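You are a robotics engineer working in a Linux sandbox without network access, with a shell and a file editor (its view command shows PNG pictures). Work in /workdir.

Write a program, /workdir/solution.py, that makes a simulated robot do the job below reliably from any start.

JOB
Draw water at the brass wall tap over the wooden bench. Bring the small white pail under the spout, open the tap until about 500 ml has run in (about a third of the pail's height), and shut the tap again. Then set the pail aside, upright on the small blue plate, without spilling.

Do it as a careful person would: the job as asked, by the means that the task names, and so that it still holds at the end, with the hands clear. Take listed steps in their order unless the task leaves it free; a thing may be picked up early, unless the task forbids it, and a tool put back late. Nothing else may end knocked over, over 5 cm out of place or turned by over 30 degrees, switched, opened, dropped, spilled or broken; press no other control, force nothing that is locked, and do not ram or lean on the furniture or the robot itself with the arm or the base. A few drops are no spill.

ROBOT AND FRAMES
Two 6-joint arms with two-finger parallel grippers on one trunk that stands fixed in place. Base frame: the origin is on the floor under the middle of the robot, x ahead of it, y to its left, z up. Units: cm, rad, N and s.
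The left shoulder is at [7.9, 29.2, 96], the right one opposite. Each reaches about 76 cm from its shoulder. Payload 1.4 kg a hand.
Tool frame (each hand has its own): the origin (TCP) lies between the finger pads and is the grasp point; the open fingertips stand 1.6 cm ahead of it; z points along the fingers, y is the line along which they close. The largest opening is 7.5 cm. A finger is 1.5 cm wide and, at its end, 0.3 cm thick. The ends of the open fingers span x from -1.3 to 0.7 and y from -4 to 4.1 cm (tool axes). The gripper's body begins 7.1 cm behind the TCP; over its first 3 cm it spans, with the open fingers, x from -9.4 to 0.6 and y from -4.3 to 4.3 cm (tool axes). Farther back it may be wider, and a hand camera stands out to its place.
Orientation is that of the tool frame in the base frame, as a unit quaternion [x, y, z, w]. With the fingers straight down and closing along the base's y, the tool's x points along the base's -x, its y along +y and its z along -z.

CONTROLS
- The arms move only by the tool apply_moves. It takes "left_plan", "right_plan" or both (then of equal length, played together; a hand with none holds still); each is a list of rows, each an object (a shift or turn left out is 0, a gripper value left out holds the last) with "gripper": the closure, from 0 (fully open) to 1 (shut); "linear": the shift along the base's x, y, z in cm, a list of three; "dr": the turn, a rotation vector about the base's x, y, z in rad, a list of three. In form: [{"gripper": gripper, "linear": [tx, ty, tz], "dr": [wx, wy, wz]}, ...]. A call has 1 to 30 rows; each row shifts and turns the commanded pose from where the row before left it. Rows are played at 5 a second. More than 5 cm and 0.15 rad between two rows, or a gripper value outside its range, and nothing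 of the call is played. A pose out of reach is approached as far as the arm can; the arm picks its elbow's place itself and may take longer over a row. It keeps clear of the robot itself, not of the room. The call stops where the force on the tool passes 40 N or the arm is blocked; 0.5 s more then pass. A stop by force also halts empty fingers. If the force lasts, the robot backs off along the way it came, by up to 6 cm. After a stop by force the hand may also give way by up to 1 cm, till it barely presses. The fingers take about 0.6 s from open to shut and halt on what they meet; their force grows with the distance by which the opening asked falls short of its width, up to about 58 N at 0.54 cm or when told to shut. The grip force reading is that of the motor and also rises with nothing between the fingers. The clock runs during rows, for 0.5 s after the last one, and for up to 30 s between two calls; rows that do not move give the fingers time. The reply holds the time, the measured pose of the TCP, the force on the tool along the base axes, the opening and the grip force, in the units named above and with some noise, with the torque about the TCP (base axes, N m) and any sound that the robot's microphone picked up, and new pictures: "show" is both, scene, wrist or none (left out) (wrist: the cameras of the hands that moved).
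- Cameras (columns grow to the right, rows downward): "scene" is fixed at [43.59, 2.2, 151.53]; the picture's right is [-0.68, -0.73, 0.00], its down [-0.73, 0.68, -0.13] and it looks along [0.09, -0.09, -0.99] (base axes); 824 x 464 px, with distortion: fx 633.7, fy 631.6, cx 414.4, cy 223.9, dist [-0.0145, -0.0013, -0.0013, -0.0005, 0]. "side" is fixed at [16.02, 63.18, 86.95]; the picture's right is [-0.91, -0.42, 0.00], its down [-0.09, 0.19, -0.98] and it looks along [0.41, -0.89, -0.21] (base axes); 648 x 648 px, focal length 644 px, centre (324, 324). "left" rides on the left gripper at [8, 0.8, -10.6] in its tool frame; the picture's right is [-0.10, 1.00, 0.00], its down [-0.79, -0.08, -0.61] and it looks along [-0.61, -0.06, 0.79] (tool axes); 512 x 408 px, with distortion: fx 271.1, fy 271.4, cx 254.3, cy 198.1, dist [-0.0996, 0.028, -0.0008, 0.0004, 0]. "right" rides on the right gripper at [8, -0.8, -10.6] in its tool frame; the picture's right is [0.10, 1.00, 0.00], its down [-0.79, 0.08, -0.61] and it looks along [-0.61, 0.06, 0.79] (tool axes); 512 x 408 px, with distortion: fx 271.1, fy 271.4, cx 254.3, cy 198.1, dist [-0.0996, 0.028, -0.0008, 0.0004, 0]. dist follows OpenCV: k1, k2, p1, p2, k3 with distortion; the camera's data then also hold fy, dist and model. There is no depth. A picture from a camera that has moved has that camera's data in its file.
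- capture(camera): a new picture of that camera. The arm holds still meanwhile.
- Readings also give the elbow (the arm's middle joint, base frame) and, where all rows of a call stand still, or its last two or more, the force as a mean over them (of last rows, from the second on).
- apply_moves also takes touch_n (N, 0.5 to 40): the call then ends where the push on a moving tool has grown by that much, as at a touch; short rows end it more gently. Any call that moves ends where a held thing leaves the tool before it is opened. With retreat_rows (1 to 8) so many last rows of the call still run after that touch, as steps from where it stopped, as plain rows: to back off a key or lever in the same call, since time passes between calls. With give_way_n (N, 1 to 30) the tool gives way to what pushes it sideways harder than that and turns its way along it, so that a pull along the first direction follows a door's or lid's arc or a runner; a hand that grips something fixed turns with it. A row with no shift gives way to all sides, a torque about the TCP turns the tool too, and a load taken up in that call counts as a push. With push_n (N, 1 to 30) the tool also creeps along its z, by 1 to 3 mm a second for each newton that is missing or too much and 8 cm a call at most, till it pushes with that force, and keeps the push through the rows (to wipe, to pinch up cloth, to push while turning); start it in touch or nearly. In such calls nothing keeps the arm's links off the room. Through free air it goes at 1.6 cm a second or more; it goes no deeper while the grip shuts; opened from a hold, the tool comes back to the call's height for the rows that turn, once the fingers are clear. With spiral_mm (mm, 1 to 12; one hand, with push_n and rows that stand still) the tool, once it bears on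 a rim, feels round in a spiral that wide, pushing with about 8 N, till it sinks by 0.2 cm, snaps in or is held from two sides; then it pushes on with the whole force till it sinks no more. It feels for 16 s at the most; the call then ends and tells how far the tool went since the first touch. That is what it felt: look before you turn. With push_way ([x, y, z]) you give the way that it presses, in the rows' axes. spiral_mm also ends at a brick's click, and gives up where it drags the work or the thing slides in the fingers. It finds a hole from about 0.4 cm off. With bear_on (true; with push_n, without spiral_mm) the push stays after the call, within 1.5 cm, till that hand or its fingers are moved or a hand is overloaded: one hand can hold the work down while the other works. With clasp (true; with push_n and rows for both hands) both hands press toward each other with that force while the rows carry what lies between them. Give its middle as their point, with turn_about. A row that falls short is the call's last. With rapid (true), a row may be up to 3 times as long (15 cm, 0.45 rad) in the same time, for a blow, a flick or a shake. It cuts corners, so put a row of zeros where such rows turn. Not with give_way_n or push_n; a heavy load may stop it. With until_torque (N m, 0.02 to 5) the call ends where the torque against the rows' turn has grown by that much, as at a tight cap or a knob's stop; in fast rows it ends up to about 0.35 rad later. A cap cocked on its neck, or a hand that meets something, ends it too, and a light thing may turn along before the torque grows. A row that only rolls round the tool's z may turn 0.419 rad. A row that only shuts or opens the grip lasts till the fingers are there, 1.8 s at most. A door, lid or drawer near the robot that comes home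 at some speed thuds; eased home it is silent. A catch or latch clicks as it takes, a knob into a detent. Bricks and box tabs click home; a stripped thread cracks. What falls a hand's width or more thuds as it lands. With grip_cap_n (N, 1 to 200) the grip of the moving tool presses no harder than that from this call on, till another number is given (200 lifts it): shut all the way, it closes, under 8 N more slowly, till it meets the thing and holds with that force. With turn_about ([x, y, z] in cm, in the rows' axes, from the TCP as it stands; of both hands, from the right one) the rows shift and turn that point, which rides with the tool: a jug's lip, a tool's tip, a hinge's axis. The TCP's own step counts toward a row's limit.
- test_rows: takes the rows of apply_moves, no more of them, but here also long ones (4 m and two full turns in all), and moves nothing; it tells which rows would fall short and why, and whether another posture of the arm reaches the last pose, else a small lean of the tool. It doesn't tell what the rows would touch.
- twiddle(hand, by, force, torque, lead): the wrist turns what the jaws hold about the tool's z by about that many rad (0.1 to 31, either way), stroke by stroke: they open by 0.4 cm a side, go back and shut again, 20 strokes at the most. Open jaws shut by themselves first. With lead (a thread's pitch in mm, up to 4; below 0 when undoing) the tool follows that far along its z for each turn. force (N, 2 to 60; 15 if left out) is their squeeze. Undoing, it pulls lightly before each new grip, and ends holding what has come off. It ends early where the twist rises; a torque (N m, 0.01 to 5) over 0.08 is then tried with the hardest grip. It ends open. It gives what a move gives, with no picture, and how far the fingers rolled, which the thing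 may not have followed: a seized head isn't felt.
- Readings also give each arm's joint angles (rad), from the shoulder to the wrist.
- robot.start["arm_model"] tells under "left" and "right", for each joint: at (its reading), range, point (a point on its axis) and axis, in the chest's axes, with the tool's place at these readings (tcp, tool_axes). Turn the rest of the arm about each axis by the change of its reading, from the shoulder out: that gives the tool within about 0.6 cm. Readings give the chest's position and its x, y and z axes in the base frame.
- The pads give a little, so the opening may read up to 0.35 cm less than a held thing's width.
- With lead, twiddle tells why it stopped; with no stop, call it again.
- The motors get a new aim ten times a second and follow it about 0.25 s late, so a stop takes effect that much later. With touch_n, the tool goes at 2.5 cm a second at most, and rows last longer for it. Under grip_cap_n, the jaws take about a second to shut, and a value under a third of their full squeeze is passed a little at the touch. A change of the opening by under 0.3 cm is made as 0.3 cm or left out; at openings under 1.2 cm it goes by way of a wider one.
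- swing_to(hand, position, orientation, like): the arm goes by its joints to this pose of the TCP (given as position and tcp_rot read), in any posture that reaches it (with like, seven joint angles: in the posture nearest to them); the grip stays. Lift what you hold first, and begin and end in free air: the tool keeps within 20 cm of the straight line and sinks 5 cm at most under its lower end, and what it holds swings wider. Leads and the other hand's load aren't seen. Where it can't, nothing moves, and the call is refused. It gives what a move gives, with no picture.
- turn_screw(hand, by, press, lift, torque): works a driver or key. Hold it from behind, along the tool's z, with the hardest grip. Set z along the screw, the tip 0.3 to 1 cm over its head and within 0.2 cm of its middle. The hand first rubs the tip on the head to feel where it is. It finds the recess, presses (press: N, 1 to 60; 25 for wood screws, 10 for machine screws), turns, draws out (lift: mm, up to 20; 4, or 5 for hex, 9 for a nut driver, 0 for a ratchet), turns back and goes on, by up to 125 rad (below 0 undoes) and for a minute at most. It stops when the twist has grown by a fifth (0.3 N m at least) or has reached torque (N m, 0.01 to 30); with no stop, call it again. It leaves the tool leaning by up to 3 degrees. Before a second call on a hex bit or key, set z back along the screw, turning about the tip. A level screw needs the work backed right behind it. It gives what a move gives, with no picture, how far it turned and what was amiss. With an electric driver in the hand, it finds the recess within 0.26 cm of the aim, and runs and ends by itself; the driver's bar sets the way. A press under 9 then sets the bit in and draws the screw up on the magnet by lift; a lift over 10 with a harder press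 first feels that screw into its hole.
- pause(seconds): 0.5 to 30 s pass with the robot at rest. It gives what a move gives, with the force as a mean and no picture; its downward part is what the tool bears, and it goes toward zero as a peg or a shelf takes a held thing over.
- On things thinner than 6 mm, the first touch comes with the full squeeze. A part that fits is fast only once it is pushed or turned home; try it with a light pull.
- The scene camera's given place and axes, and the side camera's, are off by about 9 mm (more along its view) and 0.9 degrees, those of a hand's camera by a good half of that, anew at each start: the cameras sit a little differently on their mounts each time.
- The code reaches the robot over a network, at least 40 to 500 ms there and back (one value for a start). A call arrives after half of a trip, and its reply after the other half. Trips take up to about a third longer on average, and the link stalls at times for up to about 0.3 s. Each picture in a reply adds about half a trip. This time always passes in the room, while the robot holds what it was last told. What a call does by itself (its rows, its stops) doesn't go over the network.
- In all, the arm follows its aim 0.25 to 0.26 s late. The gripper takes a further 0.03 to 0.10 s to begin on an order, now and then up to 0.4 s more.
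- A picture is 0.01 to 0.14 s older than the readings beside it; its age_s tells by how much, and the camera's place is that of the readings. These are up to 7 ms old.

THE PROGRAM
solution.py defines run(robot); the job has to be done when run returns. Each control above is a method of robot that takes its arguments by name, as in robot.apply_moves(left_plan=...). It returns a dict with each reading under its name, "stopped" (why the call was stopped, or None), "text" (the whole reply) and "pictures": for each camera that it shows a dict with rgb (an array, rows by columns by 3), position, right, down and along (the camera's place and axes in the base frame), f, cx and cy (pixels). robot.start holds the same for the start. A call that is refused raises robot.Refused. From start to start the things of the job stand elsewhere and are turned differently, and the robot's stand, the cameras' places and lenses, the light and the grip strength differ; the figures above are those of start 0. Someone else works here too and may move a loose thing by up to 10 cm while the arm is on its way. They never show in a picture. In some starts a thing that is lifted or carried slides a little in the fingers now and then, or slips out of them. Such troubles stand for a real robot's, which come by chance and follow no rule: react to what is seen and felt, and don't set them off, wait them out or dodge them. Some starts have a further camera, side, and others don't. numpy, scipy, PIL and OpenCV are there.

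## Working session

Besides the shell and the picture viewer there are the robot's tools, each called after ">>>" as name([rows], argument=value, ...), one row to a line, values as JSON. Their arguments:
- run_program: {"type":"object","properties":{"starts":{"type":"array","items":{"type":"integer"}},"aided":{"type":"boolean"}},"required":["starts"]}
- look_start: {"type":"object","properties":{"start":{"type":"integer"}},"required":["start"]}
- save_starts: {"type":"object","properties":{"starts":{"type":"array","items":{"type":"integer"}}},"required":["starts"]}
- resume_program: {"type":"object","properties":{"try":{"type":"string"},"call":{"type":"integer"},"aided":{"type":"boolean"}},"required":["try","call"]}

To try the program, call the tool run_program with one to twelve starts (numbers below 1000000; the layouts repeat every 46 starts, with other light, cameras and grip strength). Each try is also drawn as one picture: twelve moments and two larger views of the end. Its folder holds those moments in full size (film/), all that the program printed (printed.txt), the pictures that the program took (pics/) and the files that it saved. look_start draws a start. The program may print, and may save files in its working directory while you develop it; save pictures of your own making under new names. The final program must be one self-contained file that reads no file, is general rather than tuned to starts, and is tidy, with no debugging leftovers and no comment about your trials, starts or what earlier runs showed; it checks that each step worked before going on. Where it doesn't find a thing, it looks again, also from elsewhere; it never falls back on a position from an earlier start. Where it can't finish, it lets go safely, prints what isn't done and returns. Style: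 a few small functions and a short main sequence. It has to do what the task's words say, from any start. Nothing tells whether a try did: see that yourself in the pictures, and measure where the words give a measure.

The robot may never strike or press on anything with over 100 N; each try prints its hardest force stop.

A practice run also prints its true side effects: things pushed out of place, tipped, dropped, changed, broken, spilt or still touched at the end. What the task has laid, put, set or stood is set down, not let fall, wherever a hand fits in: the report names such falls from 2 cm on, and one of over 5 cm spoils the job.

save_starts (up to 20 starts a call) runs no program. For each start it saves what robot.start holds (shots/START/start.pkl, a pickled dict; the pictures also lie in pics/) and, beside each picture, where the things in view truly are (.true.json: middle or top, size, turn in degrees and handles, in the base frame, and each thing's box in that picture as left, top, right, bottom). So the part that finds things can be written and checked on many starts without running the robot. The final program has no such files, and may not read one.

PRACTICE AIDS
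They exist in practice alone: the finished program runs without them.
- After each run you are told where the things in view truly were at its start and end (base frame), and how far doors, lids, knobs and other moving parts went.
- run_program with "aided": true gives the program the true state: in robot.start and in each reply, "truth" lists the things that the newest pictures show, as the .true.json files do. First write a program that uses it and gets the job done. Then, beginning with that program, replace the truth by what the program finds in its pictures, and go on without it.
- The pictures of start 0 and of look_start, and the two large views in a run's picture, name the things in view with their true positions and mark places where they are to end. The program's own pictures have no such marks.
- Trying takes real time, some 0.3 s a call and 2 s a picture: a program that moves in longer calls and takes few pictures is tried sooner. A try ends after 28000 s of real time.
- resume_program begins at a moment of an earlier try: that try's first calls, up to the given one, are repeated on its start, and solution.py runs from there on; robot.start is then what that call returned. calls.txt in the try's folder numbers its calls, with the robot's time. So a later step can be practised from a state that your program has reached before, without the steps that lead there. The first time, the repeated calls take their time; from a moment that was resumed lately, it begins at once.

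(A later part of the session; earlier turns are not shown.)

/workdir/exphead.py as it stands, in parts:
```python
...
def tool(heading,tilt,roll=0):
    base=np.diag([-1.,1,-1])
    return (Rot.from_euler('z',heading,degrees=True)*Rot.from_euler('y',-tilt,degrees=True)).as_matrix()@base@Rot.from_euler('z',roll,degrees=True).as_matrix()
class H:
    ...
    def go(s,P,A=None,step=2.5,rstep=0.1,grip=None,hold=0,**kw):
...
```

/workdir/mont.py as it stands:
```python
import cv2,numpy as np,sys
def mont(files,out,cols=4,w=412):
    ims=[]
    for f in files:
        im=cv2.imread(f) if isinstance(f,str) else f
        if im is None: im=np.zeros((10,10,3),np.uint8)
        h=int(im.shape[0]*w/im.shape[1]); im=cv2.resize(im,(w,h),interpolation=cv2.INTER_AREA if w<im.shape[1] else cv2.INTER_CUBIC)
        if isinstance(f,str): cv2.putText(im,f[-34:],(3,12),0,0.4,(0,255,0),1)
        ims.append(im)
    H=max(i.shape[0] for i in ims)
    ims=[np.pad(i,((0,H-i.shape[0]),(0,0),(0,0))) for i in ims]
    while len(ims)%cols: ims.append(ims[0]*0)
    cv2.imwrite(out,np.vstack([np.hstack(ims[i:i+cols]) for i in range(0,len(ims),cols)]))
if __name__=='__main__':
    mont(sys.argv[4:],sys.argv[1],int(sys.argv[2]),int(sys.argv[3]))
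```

View /workdir/v/a.png

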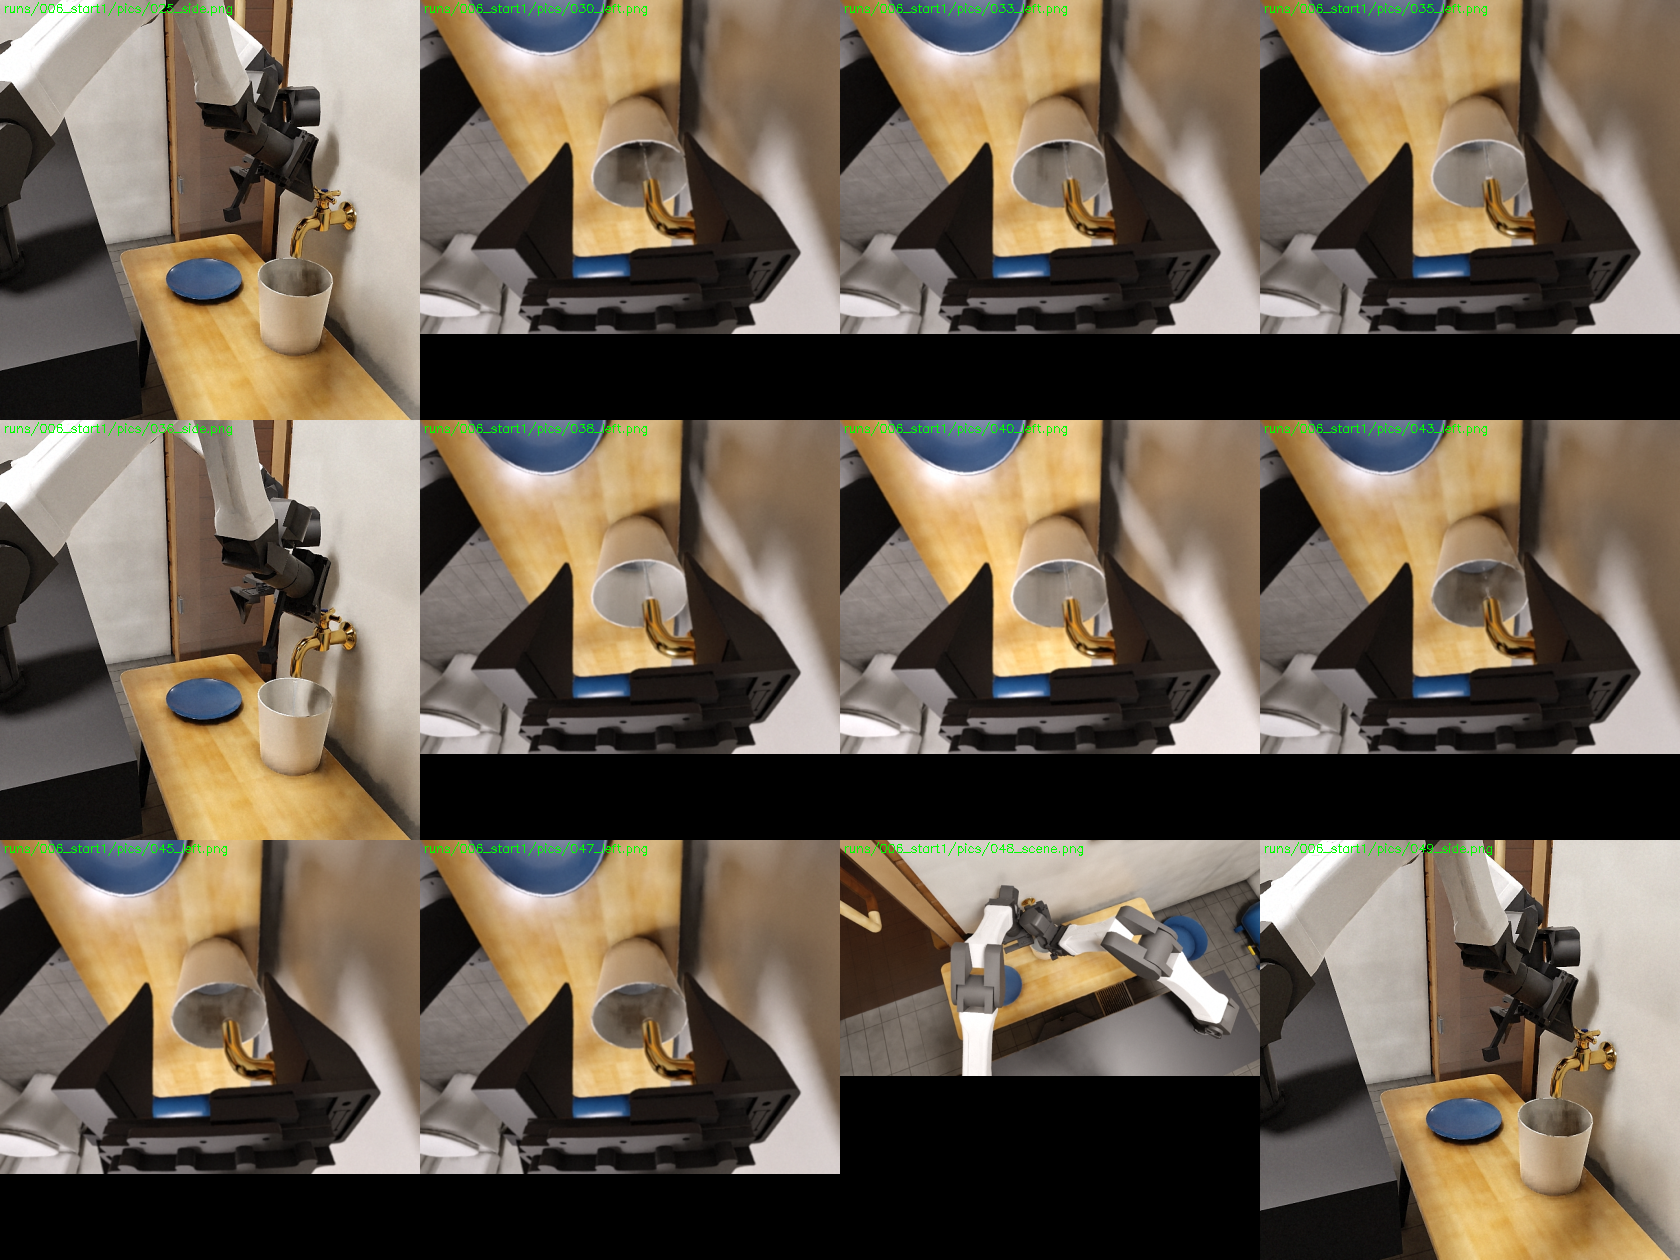

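```bash
cd /workdir; cat exphead.py > solution.py; cat >> solution.py <<'E'
def T(r): return {t['name']:t for t in r['truth']}
def run(robot):
    R=H(robot,'right');L=H(robot,'left')
    Rz=Rot.from_euler('z',-8,degrees=True).as_matrix()
    R.P=np.array([55.68,0.78,74.6]);R.A=Rz@tool(0,60)
    L.P=np.array([52,12,70.]);L.A=tool(-90,5)
    r=L.go([50,22,72]); print(r['text'])
    r=R.go(R.P,show='wrist');print(T(r)['tap head']['now'])
    R.go(R.P,grip=.5)
    R.go([47,-1,76])
    r=R.go([35,-25,80],tool(0,30),show='scene');print(T(r)['tap head']['now'])
    L.go([52,12,75],tool(-60,0),show='wrist')
    L.go([50,8,74],tool(-45,15),show='wrist')
    L.go([50,2,78],tool(-30,15),show='wrist')
    L.go([53,-2,80],tool(-30,15),show='wrist')
    L.go([48,0,68],tool(-30,10),show='wrist')
    L.go([40,20,80],tool(-30,15))
    R.go([48,-5,78],tool(30,20),show='wrist')
    R.go([53,-3,79],tool(30,20),show='wrist')
    R.go([50,-5,70],tool(30,20),show='wrist')
E
```

```text
(no output)
```

>>> resume_program(try="runs/006_start1", call=41, aided=true)

```text
start 1: the program ran to its end; ended at 72 s after 14 calls; force stops 0; side effects: none; picture: runs/007_start1/film.png
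truly, at the start (base frame, cm): small berry pail middle [42.1, -13.6, 52.0], turned -152.0 degrees; side plate middle [43.0, 21.5, 46.2], turned -26.0 degrees; shower flow control middle [58.9, -22.5, 104.0], turned to 0.0 degrees (shut 0.0, open 90.0); tap head middle [59.1, 0.0, 73.5], turned to 0.0 degrees (shut 0.0, open 85.0)
truly, at the end (base frame, cm): small berry pail middle [53.1, -2.2, 52.0], turned -156.0 degrees; side plate middle [43.0, 21.5, 46.2], turned -26.0 degrees; tap head middle [59.1, 0.0, 73.5], turned to 2.6 degrees (shut 0.0, open 85.0); dining bench middle [44.0, -5.8, 22.5], turned -90.0 degrees; shower flow control middle [58.9, -22.5, 104.0], turned to 0.0 degrees (shut 0.0, open 90.0)
truly, parts that move: shower flow control turns from 0 (shut) to 90 (open) degrees: 0 at the start, 0 to 0 on the way, 0 at the end; tap head turns from 0 (shut) to 85 (open) degrees: 0 at the start, 0 to 35.7 on the way, 2.6 at the end
2.13, 71.45]
left_tcp_rot: [0.705, 0.708, -0.03, 0.022]
left_ft_force: [8.9, -2.7, -2.8]
left_moment: [0.12, 0.02, 0.09]
left_grip_width: 7.5
left_finger_force: 0.0
left_joint angles: [0.246, 1.016, 0.0, 1.391, 0.728, 1.496, -1.321]
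left_elbow: [29.71, 24.1, 109.91]
right_position: [54.5, 0.74, 75.2]
right_tcp_rot: [0.016, 0.865, 0.006, 0.501]
right_ft_force: [3.3, -3.7, -3.0]
right_moment: [0.15, -0.03, 0.58]
right_grip_width: 1.01
right_finger_force: 56.0
right_joint angles: [0.702, 1.007, 0.0, 1.62, -0.408, 2.169, 0.433]
right_elbow: [24.59, -14.29, 110.1]
left joints allow a turn about the tool's z of: [0.698, -3.491]
chest position: [0.03, -0.01, 96.0]
chest axes: [[1.0, 0.0, -0.0002], [0.0, 1.0, 0.0], [0.0002, 0.0, 1.0]]
right t 50.9 cmd [55.68  0.78 74.6 ] err [-1.18 -0.04  0.6 ] rot [ 1.5  -0.26  6.76] F [2.8, -3.0, -1.3] M [-0.01, 0.06, 0.45] w 1.01 55.9 None
2.7
right t 52.0 cmd [55.68  0.78 74.6 ] err [-1.63 -0.35  0.54] rot [ 0.33 -0.34  4.63] F [2.1, 0.8, -0.8] M [0.04, -0.01, 0.01] w 3.7 0.1 None
right t 53.5 cmd [47. -1. 76.] err [-1.96 -0.74 -0.12] rot [-0.91  0.83  4.4 ] F [3.2, 3.3, -3.7] M [-0.11, 0.13, 0.05] w 3.7 0.2 None
right t 56.3 cmd [ 35. -25.  80.] err [-1.76 -0.4   0.43] rot [ 2.06 -0.74  3.4 ] F [3.8, 0.5, -2.1] M [0.02, -0.05, -0.05] w 3.7 0.0 None
2.6
left t 58.2 cmd [52. 12. 75.] err [ 0.02 -0.04  0.32] rot [-0.41 -0.03 -0.16] F [1.5, -0.7, 0.0] M [-0.02, 0.08, -0.05] w 7.5 0.1 None
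left t 59.7 cmd [50.  8. 74.] err [-0.63  0.41 -1.04] rot [0.91 1.33 0.09] F [3.6, -1.2, -1.7] M [0.05, 0.02, -0.01] w 7.5 0.1 None
left t 61.1 cmd [50.  2. 78.] err [ 0.02 -0.26  0.58] rot [-0.49 -0.46 -0.09] F [4.8, -2.2, 0.1] M [0.03, 0.1, -0.07] w 7.5 0.0 None
left t 62.2 cmd [53. -2. 80.] err [-1.39  1.63 -0.86] rot [ 0.15  0.56 -0.17] F [0.2, 1.7, 0.7] M [-0.02, 0.02, -0.07] w 7.5 0.1 None
left t 64.1 cmd [48.  0. 68.] err [-1.66  1.92 -0.61] rot [0.46 0.62 0.12] F [-7.3, 5.9, 2.3] M [0.02, 0.03, -0.06] w 7.5 0.0 None
left t 66.8 cmd [40. 20. 80.] err [-1.25  1.4  -1.01] rot [0.36 0.29 0.35] F [5.6, -2.8, -2.1] M [-0.01, 0.03, 0.04] w 7.5 0.0 None
right t 69.4 cmd [48. -5. 78.] err [-1.68 -0.42  0.78] rot [2.62 0.29 2.57] F [-6.0, -4.3, 1.3] M [0.02, -0.07, -0.05] w 3.7 0.1 None
right t 70.7 cmd [53. -3. 79.] err [-1.91 -0.18  0.87] rot [2.5  0.49 2.9 ] F [-11.4, -5.7, 0.9] M [0.0, -0.09, -0.03] w 3.7 0.0 None
right t 72.2 cmd [50. -5. 70.] err [-1.52 -0.22  1.15] rot [2.53 0.38 2.9 ] F [1.3, 1.1, 3.0] M [-0.11, 0.06, -0.1] w 3.7 0.1 None
```

```bash
cd /workdir; p=runs/007_start1/pics; python3 mont.py v/a.png 3 512 $(ls $p/0*_left.png $p/0*_right.png | tail -8) $p/*_scene.png
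```

```text
(no output)
```

View /workdir/v/a.png

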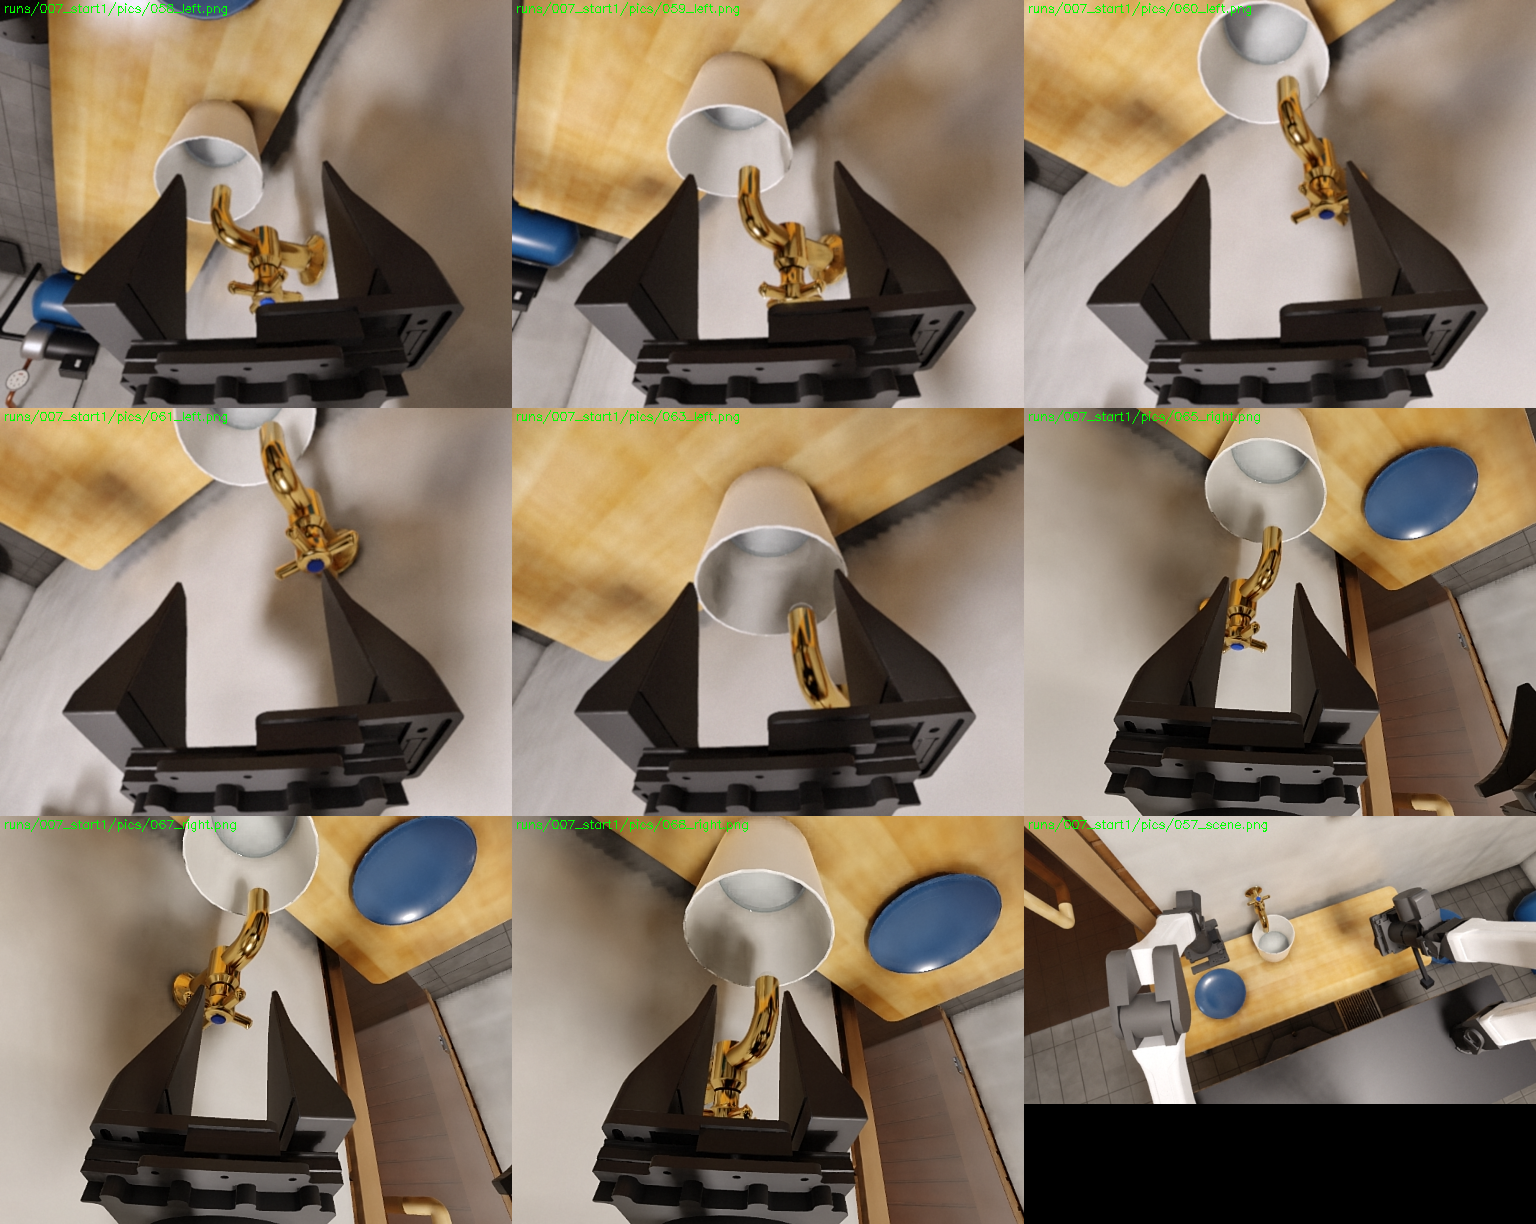

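```bash
cd /workdir; cat > mech.py <<'E'
import numpy as np
from scipy.spatial.transform import Rotation as Rot
np.set_printoptions(precision=2,suppress=True,linewidth=170)
UP=np.array([0,0,1.])
def rot(axis,deg): return Rot.from_euler(axis,deg,degrees=True).as_matrix()
def aim(heading,tilt): return rot('z',heading)@rot('y',-tilt)@np.diag([-1.,1,-1])
class Hand:
    def __init__(s,robot,side):
        s.r=robot;s.side=side;s.last=robot.start;s.sign=1 if side=='left' else -1
        s.shoulder=np.array([7.9,29.2*s.sign])
    def pose(s):
        return np.array(s.last[s.side+'_position']),Rot.from_quat(s.last[s.side+'_tcp_rot']).as_matrix()
    def play(s,rows,**kw):
        s.last=L=s.r.apply_moves(**{s.side+'_plan':rows},**kw)
        ex=[l for l in L['text'].split('\n') if not l.startswith(('left_','right_','chest','clock')) and 'joints allow' not in l]
        if ex: print('    TEXT',ex)
        return L
    def go(s,P,A=None,step=2.5,rstep=0.1,tol=None,tag='',**kw):
        A=s.pose()[1] if A is None else A; P=np.array(P,float)
        for k in range(4):
            p,a=s.pose(); d=P-p; w=Rot.from_matrix(A@a.T).as_rotvec()
            if k and (tol is None or (np.linalg.norm(d)<tol and np.linalg.norm(w)<0.025)): break
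            n=int(min(30,max(1,np.ceil(np.linalg.norm(d)/step),np.ceil(np.linalg.norm(w)/rstep))))
            L=s.play([dict(linear=(d/n).tolist(),dr=(w/n).tolist()) for _ in range(n)],**kw)
            p,a=s.pose()
            print(s.side[0],tag,'t',L['clock'],'goal',P,'err',p-P,'rot',np.degrees(Rot.from_matrix(a@A.T).as_rotvec()),'F',L[s.side+'_ft_force'],'M',L[s.side+'_moment'],'w',L[s.side+'_grip_width'],L['stopped'] or '')
            if L['stopped']: break
    def grip(s,width):
        L=s.play([dict(gripper=1-width/7.5)]); print(s.side[0],'grip',L[s.side+'_grip_width'],L[s.side+'_finger_force'],s.pose()[0]); return L[s.side+'_grip_width']
    def heading(s,p): d=np.array(p[:2])-s.shoulder; return np.degrees(np.arctan2(d[1],d[0]))
    def dist(s,p): return np.linalg.norm(np.array(p[:2])-s.shoulder)
W={}
def look(robot,cam,tag=''):
    r=robot.capture(camera=cam)
    W.update({t['name']:t for t in r['truth']})
    p=W.get('small berry pail'); print('  LOOK',cam,tag,p and (p['centre'],p['tilt'],p['foot_top_z']),W.get('side plate',{}).get('centre'),W.get('tap head',{}).get('now'))
def pail(): return np.array(W['small berry pail']['centre'])+[0,0,7]
def plate(): return np.array(W['side plate']['centre'])
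def tap(): return np.array(W['tap head']['centre'])+[0,0,.9]
TILT=50
def hold_pose(h,rim,heading,lean=0):
    F=rot('z',heading)@rot('y',lean)
    return rim+F@[0.8,6.5*h.sign,-3],F@rot('x',-5.7*h.sign)@aim(0,TILT)
def take(robot,h,heading):
    P,A=hold_pose(h,pail(),heading)
    h.grip(5)
    h.go(P+[0,0,12]-4*rot('z',heading)[:,0],A); look(robot,h.side,'pre1')
    P,A=hold_pose(h,pail(),heading); h.go(P+[0,0,6.5],A,tol=.5); look(robot,h.side,'pre2')
    P,A=hold_pose(h,pail(),heading); h.go(P+[0,0,6.5],A,tol=.5); 
    h.go(P,A,step=1,tol=.4,tag='down'); look(robot,h.side,'pre3')
    h.grip(0); look(robot,h.side,'gripped')
def carry(h,rim,heading,lean=0,**kw):
    h.go(*hold_pose(h,np.array(rim),heading,lean),step=1,rstep=.05,**kw)
def release(h):
    h.grip(4); p,a=h.pose(); h.go(p+[0,0,6.5],a,step=1.5); h.go(p+[0,0,10]-6*a[:,2],a)
def watch(R):
    T=tap(); hd=35
    R.go(T+rot('z',hd)@[-16,0,0]+[0,2,2],aim(hd,28),tag='watch')
def turn(R,T,a0,a1,n):
    rows=[]
    p,a=R.pose()
    for i in range(n):
        Rz=rot('z',(a1-a0)/n); q=T+Rz@(p-T); rows.append(dict(linear=(q-p).tolist(),dr=[0,0,np.radians((a1-a0)/n)])); p=q
    L=R.play(rows); z=R.pose()[1][:,1]
    print('TURN t',L['clock'],'heading',np.degrees(np.arctan2(-z[0],z[1])),R.pose()[0]-T,L['right_ft_force'],L['right_moment'],L['right_grip_width'],L['left_position'],L['left_ft_force'],L['left_moment'])
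def run(robot):
    W.clear(); W.update({t['name']:t for t in robot.start['truth']})
    R=Hand(robot,'right');L=Hand(robot,'left')
    L.go([30,28,88],aim(-15,10))
    R.go([33,-14,88],aim(10,0)); look(robot,'right','survey')
    R.go([38,-14,84],aim(25,28)); look(robot,'right','survey2')
    T=tap()
    if L.dist(pail())>58 or pail()[0]>T[0]-14:
        xs,ys=np.meshgrid(np.arange(T[0]-25,T[0]-14,1.),np.arange(-30,25,1.)); c=np.c_[xs.ravel(),ys.ravel()]
        ok=(np.linalg.norm(c-plate()[:2],axis=1)>17)&(np.linalg.norm(c-L.shoulder,axis=1)<57)&(np.linalg.norm(c-R.shoulder,axis=1)<57)
        spot=c[ok][np.argmin(np.linalg.norm(c[ok]-pail()[:2],axis=1))]
        hd=R.heading(pail()); take(robot,R,hd)
        carry(R,pail()+[0,0,3.5],hd,tol=.5); look(robot,'right','lifted')
        hd=R.heading(spot); carry(R,[*spot,62.5],hd); look(robot,'right','carried')
        carry(R,[*spot,58.5],hd,touch_n=6,tag='setdown'); look(robot,'right','down')
        release(R)
    R.go([34,-24,82],aim(35,15)); look(robot,'right','aside')
    hd=L.heading(pail()); take(robot,L,hd); look(robot,'right','Lgripped')
    carry(L,pail()+[0,0,3.5],hd,tol=.5); look(robot,'right','lifted')
    hd=-15; e=rot('z',hd)[:,0]; F=np.array([T[0]-7,T[1]+2.5,0])
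    carry(L,F-9*e+[0,0,63],hd,0,tol=.5); look(robot,'left','before')
    watch(R); look(robot,'right','before')
    carry(L,F-9*e+[0,0,63.3],hd,18,tol=.4); look(robot,'right','leaned')
    carry(L,F-1*e+[0,0,63.3],hd,18,tol=.4); look(robot,'right','passed')
    carry(L,F+[0,0,62.6],hd,0,tol=.4); look(robot,'right','under'); look(robot,'left','under'); look(robot,'side')
    for dur in (4,4):
        R.grip(3.5)
        R.go(T+[-11,0,2],aim(0,62)); look(robot,'right','tap1')
        R.go(T+[-7,0,.6],aim(0,62),tol=.3); look(robot,'right','tap2')
        R.go(T+[-3.3,0,0],aim(0,62),step=.8,tol=.3); look(robot,'right','tap3')
        R.grip(0); look(robot,'right','tap4')
        turn(R,T,0,38,6); look(robot,'right','open')
        robot.pause(seconds=dur)
        turn(R,T,38,-10,7); look(robot,'right','shut'); look(robot,'side')
        R.grip(3.5); R.go(T+[-10,0,2],aim(0,62)); look(robot,'right','tap5')
        watch(R); look(robot,'right','level'); look(robot,'left','level')
    L.last=robot.pause(seconds=.5)
    carry(L,F-1*e+[0,0,63.3],hd,18,tol=.4); look(robot,'right','leaned')
    carry(L,F-9*e+[0,0,63.3],hd,18,tol=.4); look(robot,'right','out')
    carry(L,F-9*e+[0,0,63],hd,0,tol=.4); look(robot,'right','out2')
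    R.go(plate()+rot('z',50)@[-16,0,0]+[0,0,30],aim(50,20))
    carry(L,[*plate()[:2],62.6],hd,tol=.4); look(robot,'right','over'); look(robot,'left','over')
    carry(L,[*plate()[:2],59.3],hd,touch_n=6,tag='setdown'); look(robot,'right','down')
    release(L); look(robot,'right','end'); look(robot,'left','end')
E
cp mech.py solution.py
```

```text
(no output)
```

>>> run_program(starts=[4], aided=true)

```text
start 4: the program ran to its end; ended at 158 s after 134 calls; force stops 0; side effects: none; picture: runs/008_start4/film.png
truly, at the start (base frame, cm): small berry pail middle [58.1, -20.8, 52.0], turned -117.0 degrees; side plate middle [58.5, 7.9, 46.2], turned -180.0 degrees; shower flow control middle [68.9, -22.5, 104.0], turned to 0.0 degrees (shut 0.0, open 90.0); tap head middle [69.1, 0.0, 73.5], turned to 0.0 degrees (shut 0.0, open 85.0)
truly, at the end (base frame, cm): small berry pail middle [60.9, 7.1, 53.2], turned -73.0 degrees; side plate middle [61.8, 6.9, 46.2], turned 172.0 degrees; tap head middle [69.1, 0.0, 73.5], turned to -0.0 degrees (shut 0.0, open 85.0); dining bench middle [54.0, -9.5, 22.5], turned -90.0 degrees; shower flow control middle [68.9, -22.5, 104.0], turned to 0.0 degrees (shut 0.0, open 90.0)
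truly, parts that move: shower flow control turns from 0 (shut) to 90 (open) degrees: 0 at the start, 0 to 0 on the way, 0 at the end; tap head turns from 0 (shut) to 85 (open) degrees: 0 at the start, 0 to 17.5 on the way, -0 at the end
4.93 11.15 60.2 ] err [-0.37 -0.14 -0.15] rot [ 0.33  0.94 -0.5 ] F [-6.9, 3.1, 3.0] M [0.21, 0.09, -0.09] w 0.64 
l  t 140.3 goal [54.93 11.15 60.2 ] err [ 0.9  -0.39  0.41] rot [-0.48 -1.7  -0.27] F [2.1, -0.5, -3.1] M [0.18, 0.07, -0.13] w 0.64 
  LOOK right out ([52.1, 4.2, 56.5], 16, [47.2, 65.7]) [61.8, 6.9, 46.2] -0.0
l  t 142.6 goal [55.86 10.9  60.  ] err [ 0.35  0.24 -0.19] rot [-0.21  0.52  0.52] F [-3.0, 0.0, 2.2] M [0.14, 0.06, 0.03] w 0.64 
l  t 143.5 goal [55.86 10.9  60.  ] err [-0.03  0.14 -0.22] rot [ 0.11 -0.05  0.22] F [1.4, -0.3, -1.7] M [0.15, 0.05, 0.01] w 0.64 
  LOOK right out2 ([53.3, 4.4, 55.8], 3, [48.3, 63.4]) [61.8, 6.9, 46.2] -0.0
r  t 145.3 goal [51.52 -5.36 76.2 ] err [ 0.12 -0.24  0.02] rot [-0.07 -0.08 -0.43] F [-6.1, -4.1, 1.6] M [0.05, -0.08, -0.04] w 3.52 
l  t 147.8 goal [64.26 12.97 59.6 ] err [-1.13 -0.   -1.15] rot [1.08 1.37 0.13] F [-9.3, 2.5, 4.0] M [0.21, -0.14, 0.0] w 0.64 
l  t 149.0 goal [64.26 12.97 59.6 ] err [-0.78  0.17 -0.98] rot [ 1.04  1.56 -0.3 ] F [-6.7, 1.2, 0.4] M [0.27, -0.06, -0.09] w 0.64 
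l  t 150.1 goal [64.26 12.97 59.6 ] err [-0.58  0.31 -0.91] rot [ 0.68  1.61 -0.34] F [-7.9, 2.7, -0.1] M [0.31, -0.1, -0.16] w 0.64 
l  t 151.2 goal [64.26 12.97 59.6 ] err [-0.55  0.15 -0.88] rot [ 0.73  1.59 -0.44] F [-9.4, 2.8, 0.6] M [0.27, 0.0, -0.26] w 0.64 
  LOOK right over ([60.7, 6.8, 54.5], 2, [47.2, 61.8]) [61.8, 6.9, 46.2] -0.0
  LOOK left over ([60.7, 6.8, 54.5], 2, [47.2, 61.8]) [61.8, 6.9, 46.2] -0.0
    TEXT ["stopped in row 1 (left hand): the force on the tool changed by as much as was asked; the commanded pose now lies on the row's line, as far along as the tool got"]
l setdown t 152.9 goal [64.26 12.97 56.3 ] err [-1.25  0.57  1.83] rot [ 2.22  3.15 -0.58] F [-1.8, 1.4, 0.1] M [0.13, -0.09, -0.05] w 0.64 stopped in row 1 (left hand): the force on the tool changed by as much as was asked; the commanded pose now lies on the row's line, as far along as the tool got
  LOOK right down ([60.1, 7.3, 53.8], 4, [46.2, 61.4]) [61.8, 6.9, 46.2] -0.0
l grip 3.96 0.0 [63.3  13.43 58.34]
l  t 156.1 goal [63.3  13.43 64.84] err [ 0.33 -0.1  -0.31] rot [-0.68 -0.89  0.18] F [7.3, -2.0, -5.7] M [0.09, -0.04, -0.01] w 3.96 
l  t 157.6 goal [59.14 14.91 72.4 ] err [ 0.14 -0.23  0.5 ] rot [-0.55 -0.38  0.31] F [5.3, -1.7, -4.0] M [0.03, -0.09, 0.09] w 3.96 
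  LOOK right end ([60.9, 7.1, 53.2], 5, [45.3, 61.1]) [61.8, 6.9, 46.2] -0.0
  LOOK left end ([60.9, 7.1, 53.2], 5, [45.3, 61.1]) [61.8, 6.9, 46.2] -0.0
```

```bash
cd /workdir; cut -c1-330 runs/008_start4/printed.txt | sed 's/ M \[[^]]*\]//; s/  */ /g' | head -150
```

```text
l t 2.0 goal [30. 28. 88.] err [-0.07 -0.08 -0.14] rot [0.17 0.14 0.13] F [5.0, 0.1, 0.2] w 7.52 
r t 3.5 goal [ 33. -14. 88.] err [ 0.26 -0.06 0.05] rot [ 0.38 -0.43 -0.24] F [3.1, 0.3, 0.5] w 7.52 
 LOOK right survey ([58.1, -20.8, 52.0], 0, [45.0, 59.0]) [58.5, 7.9, 46.2] 0.0
r t 5.8 goal [ 38. -14. 84.] err [-0.47 0.23 -0.39] rot [-0.71 0.82 -0. ] F [5.3, 3.1, -1.0] w 7.52 
 LOOK right survey2 ([58.1, -20.8, 52.0], 0, [45.0, 59.0]) [58.5, 7.9, 46.2] 0.0
r grip 5.0 0.0 [ 37.52 -13.78 83.61]
r t 10.4 goal [ 56.02 -27.74 68. ] err [0.11 0.07 0.62] rot [-0.11 -0.28 0.3 ] F [-3.5, 0.3, 2.8] w 5.0 
 LOOK right pre1 ([58.1, -20.8, 52.0], 0, [45.0, 59.0]) [58.5, 7.9, 46.2] 0.0
r t 12.0 goal [ 59.96 -27.08 62.5 ] err [ 0.3 -0.31 0.48] rot [ 0.21 -1.12 -0.01] F [-5.2, -1.1, 4.6] w 5.0 
r t 12.9 goal [ 59.96 -27.08 62.5 ] err [-0.02 -0. -0.09] rot [-0.06 0.25 0.12] F [-4.9, 0.0, 3.4] w 5.0 
 LOOK right pre2 ([58.1, -20.8, 52.0], 0, [45.0, 59.0]) [58.5, 7.9, 46.2] 0.0
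r t 14.2 goal [ 59.96 -27.08 62.5 ] err [ 0.08 0.01 -0.03] rot [0.11 0.11 0.06] F [-0.5, -0.4, 0.3] w 5.0 
r down t 16.3 goal [ 59.96 -27.08 56. ] err [-0.28 0.1 -0.22] rot [ 0.13 0.48 -0.02] F [-1.4, 0.0, 3.9] w 5.0 
 LOOK right pre3 ([58.1, -20.8, 52.0], 0, [45.0, 59.0]) [58.5, 7.9, 46.2] 0.0
r grip 0.76 49.8 [ 59.68 -27.02 55.77]
 LOOK right gripped ([58.1, -20.4, 52.5], 5, [44.8, 60.2]) [58.5, 7.9, 46.2] 0.0
r t 20.1 goal [ 59.96 -26.68 60. ] err [-0.73 -0.12 -1.47] rot [-0.26 1.38 -0.13] F [3.8, 0.9, -7.8] w 0.64 
r t 21.2 goal [ 59.96 -26.68 60. ] err [-0.26 -0.14 -0.21] rot [-0.34 0.49 -0.12] F [4.6, -0.2, -7.7] w 0.64 
 LOOK right lifted ([58.4, -19.9, 55.8], 5, [48.2, 63.5]) [58.5, 7.9, 46.2] 0.0
r t 25.1 goal [ 51.51 -16.59 59.5 ] err [-0.13 -0.07 0.07] rot [-0.1 0.25 -0.18] F [0.1, -1.0, -1.4] w 0.64 
 LOOK right carried ([48.5, -10.4, 55.7], 5, [48.0, 63.3]) [58.5, 7.9, 46.2] 0.0
 TEXT ["stopped in row 2 (right hand): the force on the tool changed by as much as was asked; the commanded pose now lies on the row's line, as far along as the tool got"]
r setdown t 26.7 goal [ 51.51 -16.59 55.5 ] err [-0.15 -0.19 3.96] rot [-0.42 0.49 -0.18] F [0.1, 0.7, 0.3] w 0.64 stopped in row 2 (right hand): the force on the tool changed by as much as was asked; the commanded pose now lies on the row's line, as far along as the tool got
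 LOOK right down ([48.5, -10.4, 55.6], 5, [48.0, 63.2]) [58.5, 7.9, 46.2] 0.0
r grip 4.04 0.0 [ 51.36 -16.75 59.46]
r t 29.8 goal [ 51.36 -16.75 65.96] err [ 0.08 0.05 -0.34] rot [ 0.11 -0.5 -0.02] F [2.3, 0.1, -5.6] w 4.04 
r t 31.4 goal [ 47.36 -18.95 73.35] err [0.38 0.16 0.3 ] rot [ 0.01 -0.09 -0.26] F [3.8, 1.7, -3.8] w 4.04 
r t 33.5 goal [ 34. -24. 82.] err [-0.5 -0.1 -0.15] rot [ 0.61 1.11 -0.14] F [0.1, -1.0, -2.8] w 4.04 
 LOOK right aside ([48.8, -9.6, 52.0], 0, [45.0, 59.0]) [58.5, 7.9, 46.2] 0.0
l grip 5.0 0.0 [29.84 27.91 87.86]
l t 39.1 goal [50.95 -2.68 68. ] err [0.1 0.43 0.33] rot [0.26 0.09 0.49] F [-2.9, 2.8, 4.7] w 5.0 
 LOOK left pre1 ([48.8, -9.6, 52.0], 0, [45.0, 59.0]) [58.5, 7.9, 46.2] 0.0
l t 40.7 goal [53.85 -5.43 62.5 ] err [ 0.34 -0.31 0.25] rot [-0.52 -0.79 -0.34] F [-6.4, 4.3, 5.0] w 5.0 
l t 41.7 goal [53.85 -5.43 62.5 ] err [ 0.05 -0.17 0.02] rot [-0.09 -0.14 -0.43] F [-1.4, 0.1, 2.7] w 5.0 
 LOOK left pre2 ([48.8, -9.6, 52.0], 0, [45.0, 59.0]) [58.5, 7.9, 46.2] 0.0
l t 42.9 goal [53.85 -5.43 62.5 ] err [-0.04 -0.07 -0.09] rot [-0.12 0.05 -0.22] F [1.2, 0.4, -0.3] w 5.0 
l down t 45.0 goal [53.85 -5.43 56. ] err [-0.21 0.08 -0.16] rot [0.33 0.87 0.05] F [-4.2, 3.1, 4.4] w 5.0 
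 LOOK left pre3 ([48.8, -9.6, 52.0], 0, [45.0, 59.0]) [58.5, 7.9, 46.2] 0.0
l grip 0.72 50.4 [53.77 -5.41 55.95]
 LOOK left gripped ([48.3, -10.3, 52.1], 1, [44.9, 59.3]) [58.5, 7.9, 46.2] 0.0
 LOOK right Lgripped ([48.3, -10.3, 52.1], 1, [44.9, 59.3]) [58.5, 7.9, 46.2] 0.0
l t 48.8 goal [53.35 -6.13 59.6 ] err [-0.97 0.68 -1.82] rot [1.46 1.32 0.3 ] F [3.4, -3.1, -5.9] w 0.72 
l t 50.1 goal [53.35 -6.13 59.6 ] err [-0.33 0.3 -0.47] rot [0.47 0.77 0.29] F [-0.2, 0.1, -2.7] w 0.72 
l t 51.0 goal [53.35 -6.13 59.6 ] err [-0.11 0.15 -0.15] rot [0.06 0.33 0.19] F [-1.7, 1.8, -2.4] w 0.72 
 LOOK right lifted ([47.6, -10.9, 55.6], 1, [48.4, 62.7]) [58.5, 7.9, 46.2] 0.0
l t 55.8 goal [55.86 10.9 60. ] err [-0.13 -0.65 0.29] rot [ 0.76 -0.35 -0.97] F [3.0, -2.0, -7.6] w 0.64 
l t 56.7 goal [55.86 10.9 60. ] err [0.19 0.03 0.33] rot [ 0.07 -0.41 0.25] F [1.3, -0.9, -3.2] w 0.64 
 LOOK left before ([54.3, 3.8, 56.8], 9, [48.4, 65.2]) [58.5, 7.9, 46.2] 0.0
r watch t 60.2 goal [55.99 -7.18 76.4 ] err [ 0.18 -0.19 0.88] rot [-0.23 -1.22 0.11] F [-10.3, -4.8, 1.6] w 4.04 
 LOOK right before ([54.3, 3.8, 56.8], 9, [48.4, 65.2]) [58.5, 7.9, 46.2] 0.0
l t 62.8 goal [54.93 11.15 60.2 ] err [-0.15 0.1 -0.09] rot [-0.15 -0.37 0.32] F [-2.8, 0.4, -1.2] w 0.64 
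 LOOK right leaned ([51.8, 4.5, 56.0], 10, [47.6, 64.5]) [58.5, 7.9, 46.2] 0.0
l t 65.8 goal [62.66 9.08 60.2 ] err [-0.01 -0.07 0.01] rot [0.53 0.86 0.05] F [0.4, -1.3, -0.8] w 0.64 
 LOOK right passed ([63.2, 1.0, 59.3], 6, [51.6, 67.0]) [58.5, 7.9, 46.2] 0.0
l t 68.3 goal [64.56 8.57 59.6 ] err [ 3.3 -1.18 4.39] rot [-2.99 -7.29 1.62] F [0.5, -2.3, 2.6] w 0.72 
l t 70.2 goal [64.56 8.57 59.6 ] err [-0.46 0.29 -1.01] rot [ 0.19 1.77 -1.47] F [-7.1, 3.6, 6.8] w 0.64 
l t 71.3 goal [64.56 8.57 59.6 ] err [-0.57 0.17 -0.97] rot [ 0.14 1.14 -0.66] F [2.4, -0.5, 1.0] w 0.64 
l t 72.4 goal [64.56 8.57 59.6 ] err [-0.57 0.17 -0.95] rot [0.04 0.98 0.08] F [5.7, -2.5, -3.4] w 0.64 
 LOOK right under ([61.2, 2.1, 54.7], 4, [47.1, 62.3]) [58.5, 7.9, 46.2] 0.0
 LOOK left under ([61.2, 2.1, 54.7], 4, [47.1, 62.3]) [58.5, 7.9, 46.2] 0.0
 LOOK side ([61.2, 2.1, 54.7], 4, [47.1, 62.3]) [58.5, 7.9, 46.2] 0.0
r grip 3.52 0.0 [56.21 -7.32 77.33]
r t 77.0 goal [58.1 0. 76.4] err [-0.28 -0.15 -0.31] rot [-0.18 1.23 0.29] F [-3.6, -3.9, 2.1] w 3.52 
 LOOK right tap1 ([61.2, 2.1, 54.7], 4, [47.1, 62.3]) [58.5, 7.9, 46.2] 0.0
r t 78.4 goal [62.1 0. 75. ] err [0.18 0.52 0.41] rot [ 0.85 -1.18 -0.29] F [-6.2, -4.3, 4.1] w 3.52 
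r t 79.3 goal [62.1 0. 75. ] err [0.21 0.23 0.18] rot [ 0.1 -0.42 0.06] F [-3.2, -0.5, 1.4] w 3.52 
r t 80.3 goal [62.1 0. 75. ] err [ 0.06 -0.04 -0.11] rot [-0.06 0.15 0.1 ] F [1.7, 1.2, -0.4] w 3.52 
 LOOK right tap2 ([61.2, 2.1, 54.7], 4, [47.1, 62.3]) [58.5, 7.9, 46.2] 0.0
r t 82.3 goal [65.8 0. 74.4] err [-0.19 -0.2 0.13] rot [-0.04 0.25 -0.16] F [-3.0, -1.6, 2.4] w 3.52 
r t 83.2 goal [65.8 0. 74.4] err [-0.03 -0.09 -0.17] rot [-0.04 0.15 -0.16] F [-7.3, -4.7, 2.1] w 3.52 
 LOOK right tap3 ([61.2, 2.1, 54.7], 4, [47.1, 62.3]) [58.5, 7.9, 46.2] 0.0
r grip 1.0 50.2 [65.76 -0.46 74.18]
 LOOK right tap4 ([61.2, 2.1, 54.7], 4, [47.1, 62.3]) [58.5, 7.9, 46.2] -0.0
TURN t 86.9 heading 37.13430704941542 [-2.84 -2.04 -0.12] [-21.3, -6.8, 10.0] [-0.09, -0.19, -0.57] 1.2 [63.94, 8.78, 58.59] [3.3, -1.3, -1.4] [-0.04, 0.02, -0.03]
 LOOK right open ([61.2, 2.2, 54.7], 4, [47.1, 62.3]) [58.5, 7.9, 46.2] 15.0
TURN t 94.4 heading -9.255788269909303 [-3.02 -0.23 -0.28] [-9.7, -7.0, 5.8] [-0.17, 0.08, 0.55] 1.12 [63.95, 8.78, 58.6] [0.2, 0.2, -0.4] [-0.07, -0.1, -0.06]
 LOOK right shut ([61.2, 2.1, 54.7], 4, [47.1, 62.3]) [58.5, 7.9, 46.2] -0.0
 LOOK side ([61.2, 2.1, 54.7], 4, [47.1, 62.3]) [58.5, 7.9, 46.2] -0.0
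r grip 3.52 0.1 [66.42 0.36 74.31]
r t 97.7 goal [59.1 0. 76.4] err [-0.06 -0.1 -1.29] rot [ 0.35 0.82 -0.59] F [8.8, 5.1, -5.0] w 3.52 
 LOOK right tap5 ([61.2, 2.1, 54.7], 4, [47.1, 62.3]) [58.5, 7.9, 46.2] -0.0
r watch t 100.6 goal [55.99 -7.18 76.4 ] err [0.02 0.51 1.19] rot [ 1.12 -1.18 0.09] F [-7.6, -3.4, 1.5] w 3.52 
 LOOK right level ([61.2, 2.1, 54.7], 3, [47.1, 62.3]) [58.5, 7.9, 46.2] -0.0
 LOOK left level ([61.2, 2.1, 54.7], 3, [47.1, 62.3]) [58.5, 7.9, 46.2] -0.0
r grip 3.52 0.1 [56.03 -6.67 77.6 ]
r t 104.6 goal [58.1 0. 76.4] err [-0.53 -0.4 -0.53] rot [-0.28 1.49 0.9 ] F [-5.1, -4.6, 2.2] w 3.52 
 LOOK right tap1 ([61.2, 2.1, 54.7], 3, [47.1, 62.2]) [58.5, 7.9, 46.2] -0.0
r t 106.1 goal [62.1 0. 75. ] err [0.23 0.35 0.55] rot [ 0.86 -1.03 -0.55] F [-6.7, -4.5, 2.7] w 3.52 
r t 107.0 goal [62.1 0. 75. ] err [0.11 0.14 0.04] rot [ 0.18 -0.26 -0.29] F [-2.9, -2.2, 2.6] w 3.52 
 LOOK right tap2 ([61.2, 2.1, 54.7], 3, [47.1, 62.2]) [58.5, 7.9, 46.2] -0.0
r t 109.0 goal [65.8 0. 74.4] err [-0.02 0.03 -0.1 ] rot [-0.33 0.15 0.33] F [-13.6, -8.7, 5.5] w 3.52 
 LOOK right tap3 ([61.2, 2.1, 54.7], 3, [47.1, 62.2]) [58.5, 7.9, 46.2] -0.0
r grip 1.0 49.7 [65.82 -0.48 74.25]
 LOOK right tap4 ([61.2, 2.2, 54.7], 3, [47.1, 62.2]) [58.5, 7.9, 46.2] 0.1
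TURN t 112.8 heading 37.09354354108382 [-2.76 -2.15 -0.02] [-21.7, -8.1, 10.2] [-0.06, -0.35, -0.54] 1.16 [63.92, 8.79, 58.6] [1.7, 0.1, -0.2] [-0.06, -0.08, -0.04]
 LOOK right open ([61.2, 2.2, 54.6], 3, [47.1, 62.2]) [58.5, 7.9, 46.2] 17.3
TURN t 120.1 heading -8.460067339742908 [-3.01 -0.19 -0.13] [-5.9, -4.8, 3.9] [-0.13, 0.1, 0.48] 1.12 [63.93, 8.81, 58.62] [0.9, 0.1, -0.9] [-0.01, -0.07, -0.02]
 LOOK right shut ([61.2, 2.2, 54.6], 3, [47.1, 62.2]) [58.5, 7.9, 46.2] -0.0
 LOOK side ([61.2, 2.2, 54.6], 3, [47.1, 62.2]) [58.5, 7.9, 46.2] -0.0
 TEXT ['right hand out of reach, approached as far as the arm can: row 1 (row 1: the arm is stretched; short by 0.0 cm and 0.07 rad)']
r grip 3.52 0.0 [66.14 -0.27 74.33]
r t 124.0 goal [59.1 0. 76.4] err [-0.46 0.27 -1.88] rot [-0.86 1.07 -0.79] F [1.8, 0.8, -2.8] w 3.52 
 LOOK right tap5 ([61.2, 2.2, 54.6], 3, [47.1, 62.2]) [58.5, 7.9, 46.2] -0.0
r watch t 126.8 goal [55.99 -7.18 76.4 ] err [0.4 0.77 1.7 ] rot [ 1.8 -0.82 -0.09] F [-10.4, -4.5, 1.1] w 3.52 
 LOOK right level ([61.2, 2.2, 54.7], 3, [47.1, 62.2]) [58.5, 7.9, 46.2] -0.0
 LOOK left level ([61.2, 2.2, 54.7], 3, [47.1, 62.2]) [58.5, 7.9, 46.2] -0.0
l t 130.6 goal [62.66 9.08 60.2 ] err [-2.07 1. -1.9 ] rot [2.72 3.86 0.17] F [-2.5, 1.5, -0.9] w 0.64 
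l t 131.9 goal [62.66 9.08 60.2 ] err [-0.4 0.19 -1.28] rot [0.78 0.83 0. ] F [12.3, -4.5, -9.6] w 0.64 
l t 133.0 goal [62.66 9.08 60.2 ] err [ 0.93 -0.26 1.29] rot [-0.97 -2.48 -0.1 ] F [-2.9, 0.7, -2.2] w 0.64 
l t 134.1 goal [62.66 9.08 60.2 ] err [ 0.31 -0.17 0.73] rot [-0.35 -0.03 -0.13] F [8.2, -2.6, -4.9] w 0.64 
 LOOK right leaned ([58.1, 2.8, 57.1], 18, [47.6, 66.6]) [58.5, 7.9, 46.2] -0.0
l t 137.0 goal [54.93 11.15 60.2 ] err [0.99 0.05 0.68] rot [-1.69 -2.21 0.87] F [-2.0, 0.0, -2.9] w 0.64 
l t 138.1 goal [54.93 11.15 60.2 ] err [-2.04 0.42 -0.73] rot [ 1.72 4.23 -0.86] F [-7.2, 3.1, 4.3] w 0.64 
l t 139.4 goal [54.93 11.15 60.2 ] err [-0.37 -0.14 -0.15] rot [ 0.33 0.94 -0.5 ] F [-6.9, 3.1, 3.0] w 0.64 
l t 140.3 goal [54.93 11.15 60.2 ] err [ 0.9 -0.39 0.41] rot [-0.48 -1.7 -0.27] F [2.1, -0.5, -3.1] w 0.64 
 LOOK right out ([52.1, 4.2, 56.5], 16, [47.2, 65.7]) [61.8, 6.9, 46.2] -0.0
l t 142.6 goal [55.86 10.9 60. ] err [ 0.35 0.24 -0.19] rot [-0.21 0.52 0.52] F [-3.0, 0.0, 2.2] w 0.64 
l t 143.5 goal [55.86 10.9 60. ] err [-0.03 0.14 -0.22] rot [ 0.11 -0.05 0.22] F [1.4, -0.3, -1.7] w 0.64 
 LOOK right out2 ([53.3, 4.4, 55.8], 3, [48.3, 63.4]) [61.8, 6.9, 46.2] -0.0
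r t 145.3 goal [51.52 -5.36 76.2 ] err [ 0.12 -0.24 0.02] rot [-0.07 -0.08 -0.43] F [-6.1, -4.1, 1.6] w 3.52 
l t 147.8 goal [64.26 12.97 59.6 ] err [-1.13 -0. -1.15] rot [1.08 1.37 0.13] F [-9.3, 2.5, 4.0] w 0.64 
l t 149.0 goal [64.26 12.97 59.6 ] err [-0.78 0.17 -0.98] rot [ 1.04 1.56 -0.3 ] F [-6.7, 1.2, 0.4] w 0.64 
l t 150.1 goal [64.26 12.97 59.6 ] err [-0.58 0.31 -0.91] rot [ 0.68 1.61 -0.34] F [-7.9, 2.7, -0.1] w 0.64 
l t 151.2 goal [64.26 12.97 59.6 ] err [-0.55 0.15 -0.88] rot [ 0.73 1.59 -0.44] F [-9.4, 2.8, 0.6] w 0.64 
 LOOK right over ([60.7, 6.8, 54.5], 2, [47.2, 61.8]) [61.8, 6.9, 46.2] -0.0
 LOOK left over ([60.7, 6.8, 54.5], 2, [47.2, 61.8]) [61.8, 6.9, 46.2] -0.0
 TEXT ["stopped in row 1 (left hand): the force on the tool changed by as much as was asked; the commanded pose now lies on the row's line, as far along as the tool got"]
l setdown t 152.9 goal [64.26 12.97 56.3 ] err [-1.25 0.57 1.83] rot [ 2.22 3.15 -0.58] F [-1.8, 1.4, 0.1] w 0.64 stopped in row 1 (left hand): the force on the tool changed by as much as was asked; the commanded pose now lies on the row's line, as far along as the tool got
 LOOK right down ([60.1, 7.3, 53.8], 4, [46.2, 61.4]) [61.8, 6.9, 46.2] -0.0
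l grip 3.96 0.0 [63.3 13.43 58.34]
l t 156.1 goal [63.3 13.43 64.84] err [ 0.33 -0.1 -0.31] rot [-0.68 -0.89 0.18] F [7.3, -2.0, -5.7] w 3.96 
l t 157.6 goal [59.14 14.91 72.4 ] err [ 0.14 -0.23 0.5 ] rot [-0.55 -0.38 0.31] F [5.3, -1.7, -4.0] w 3.96 
 LOOK right end ([60.9, 7.1, 53.2], 5, [45.3, 61.1]) [61.8, 6.9, 46.2] -0.0
 LOOK left end ([60.9, 7.1, 53.2], 5, [45.3, 61.1]) [61.8, 6.9, 46.2] -0.0
```

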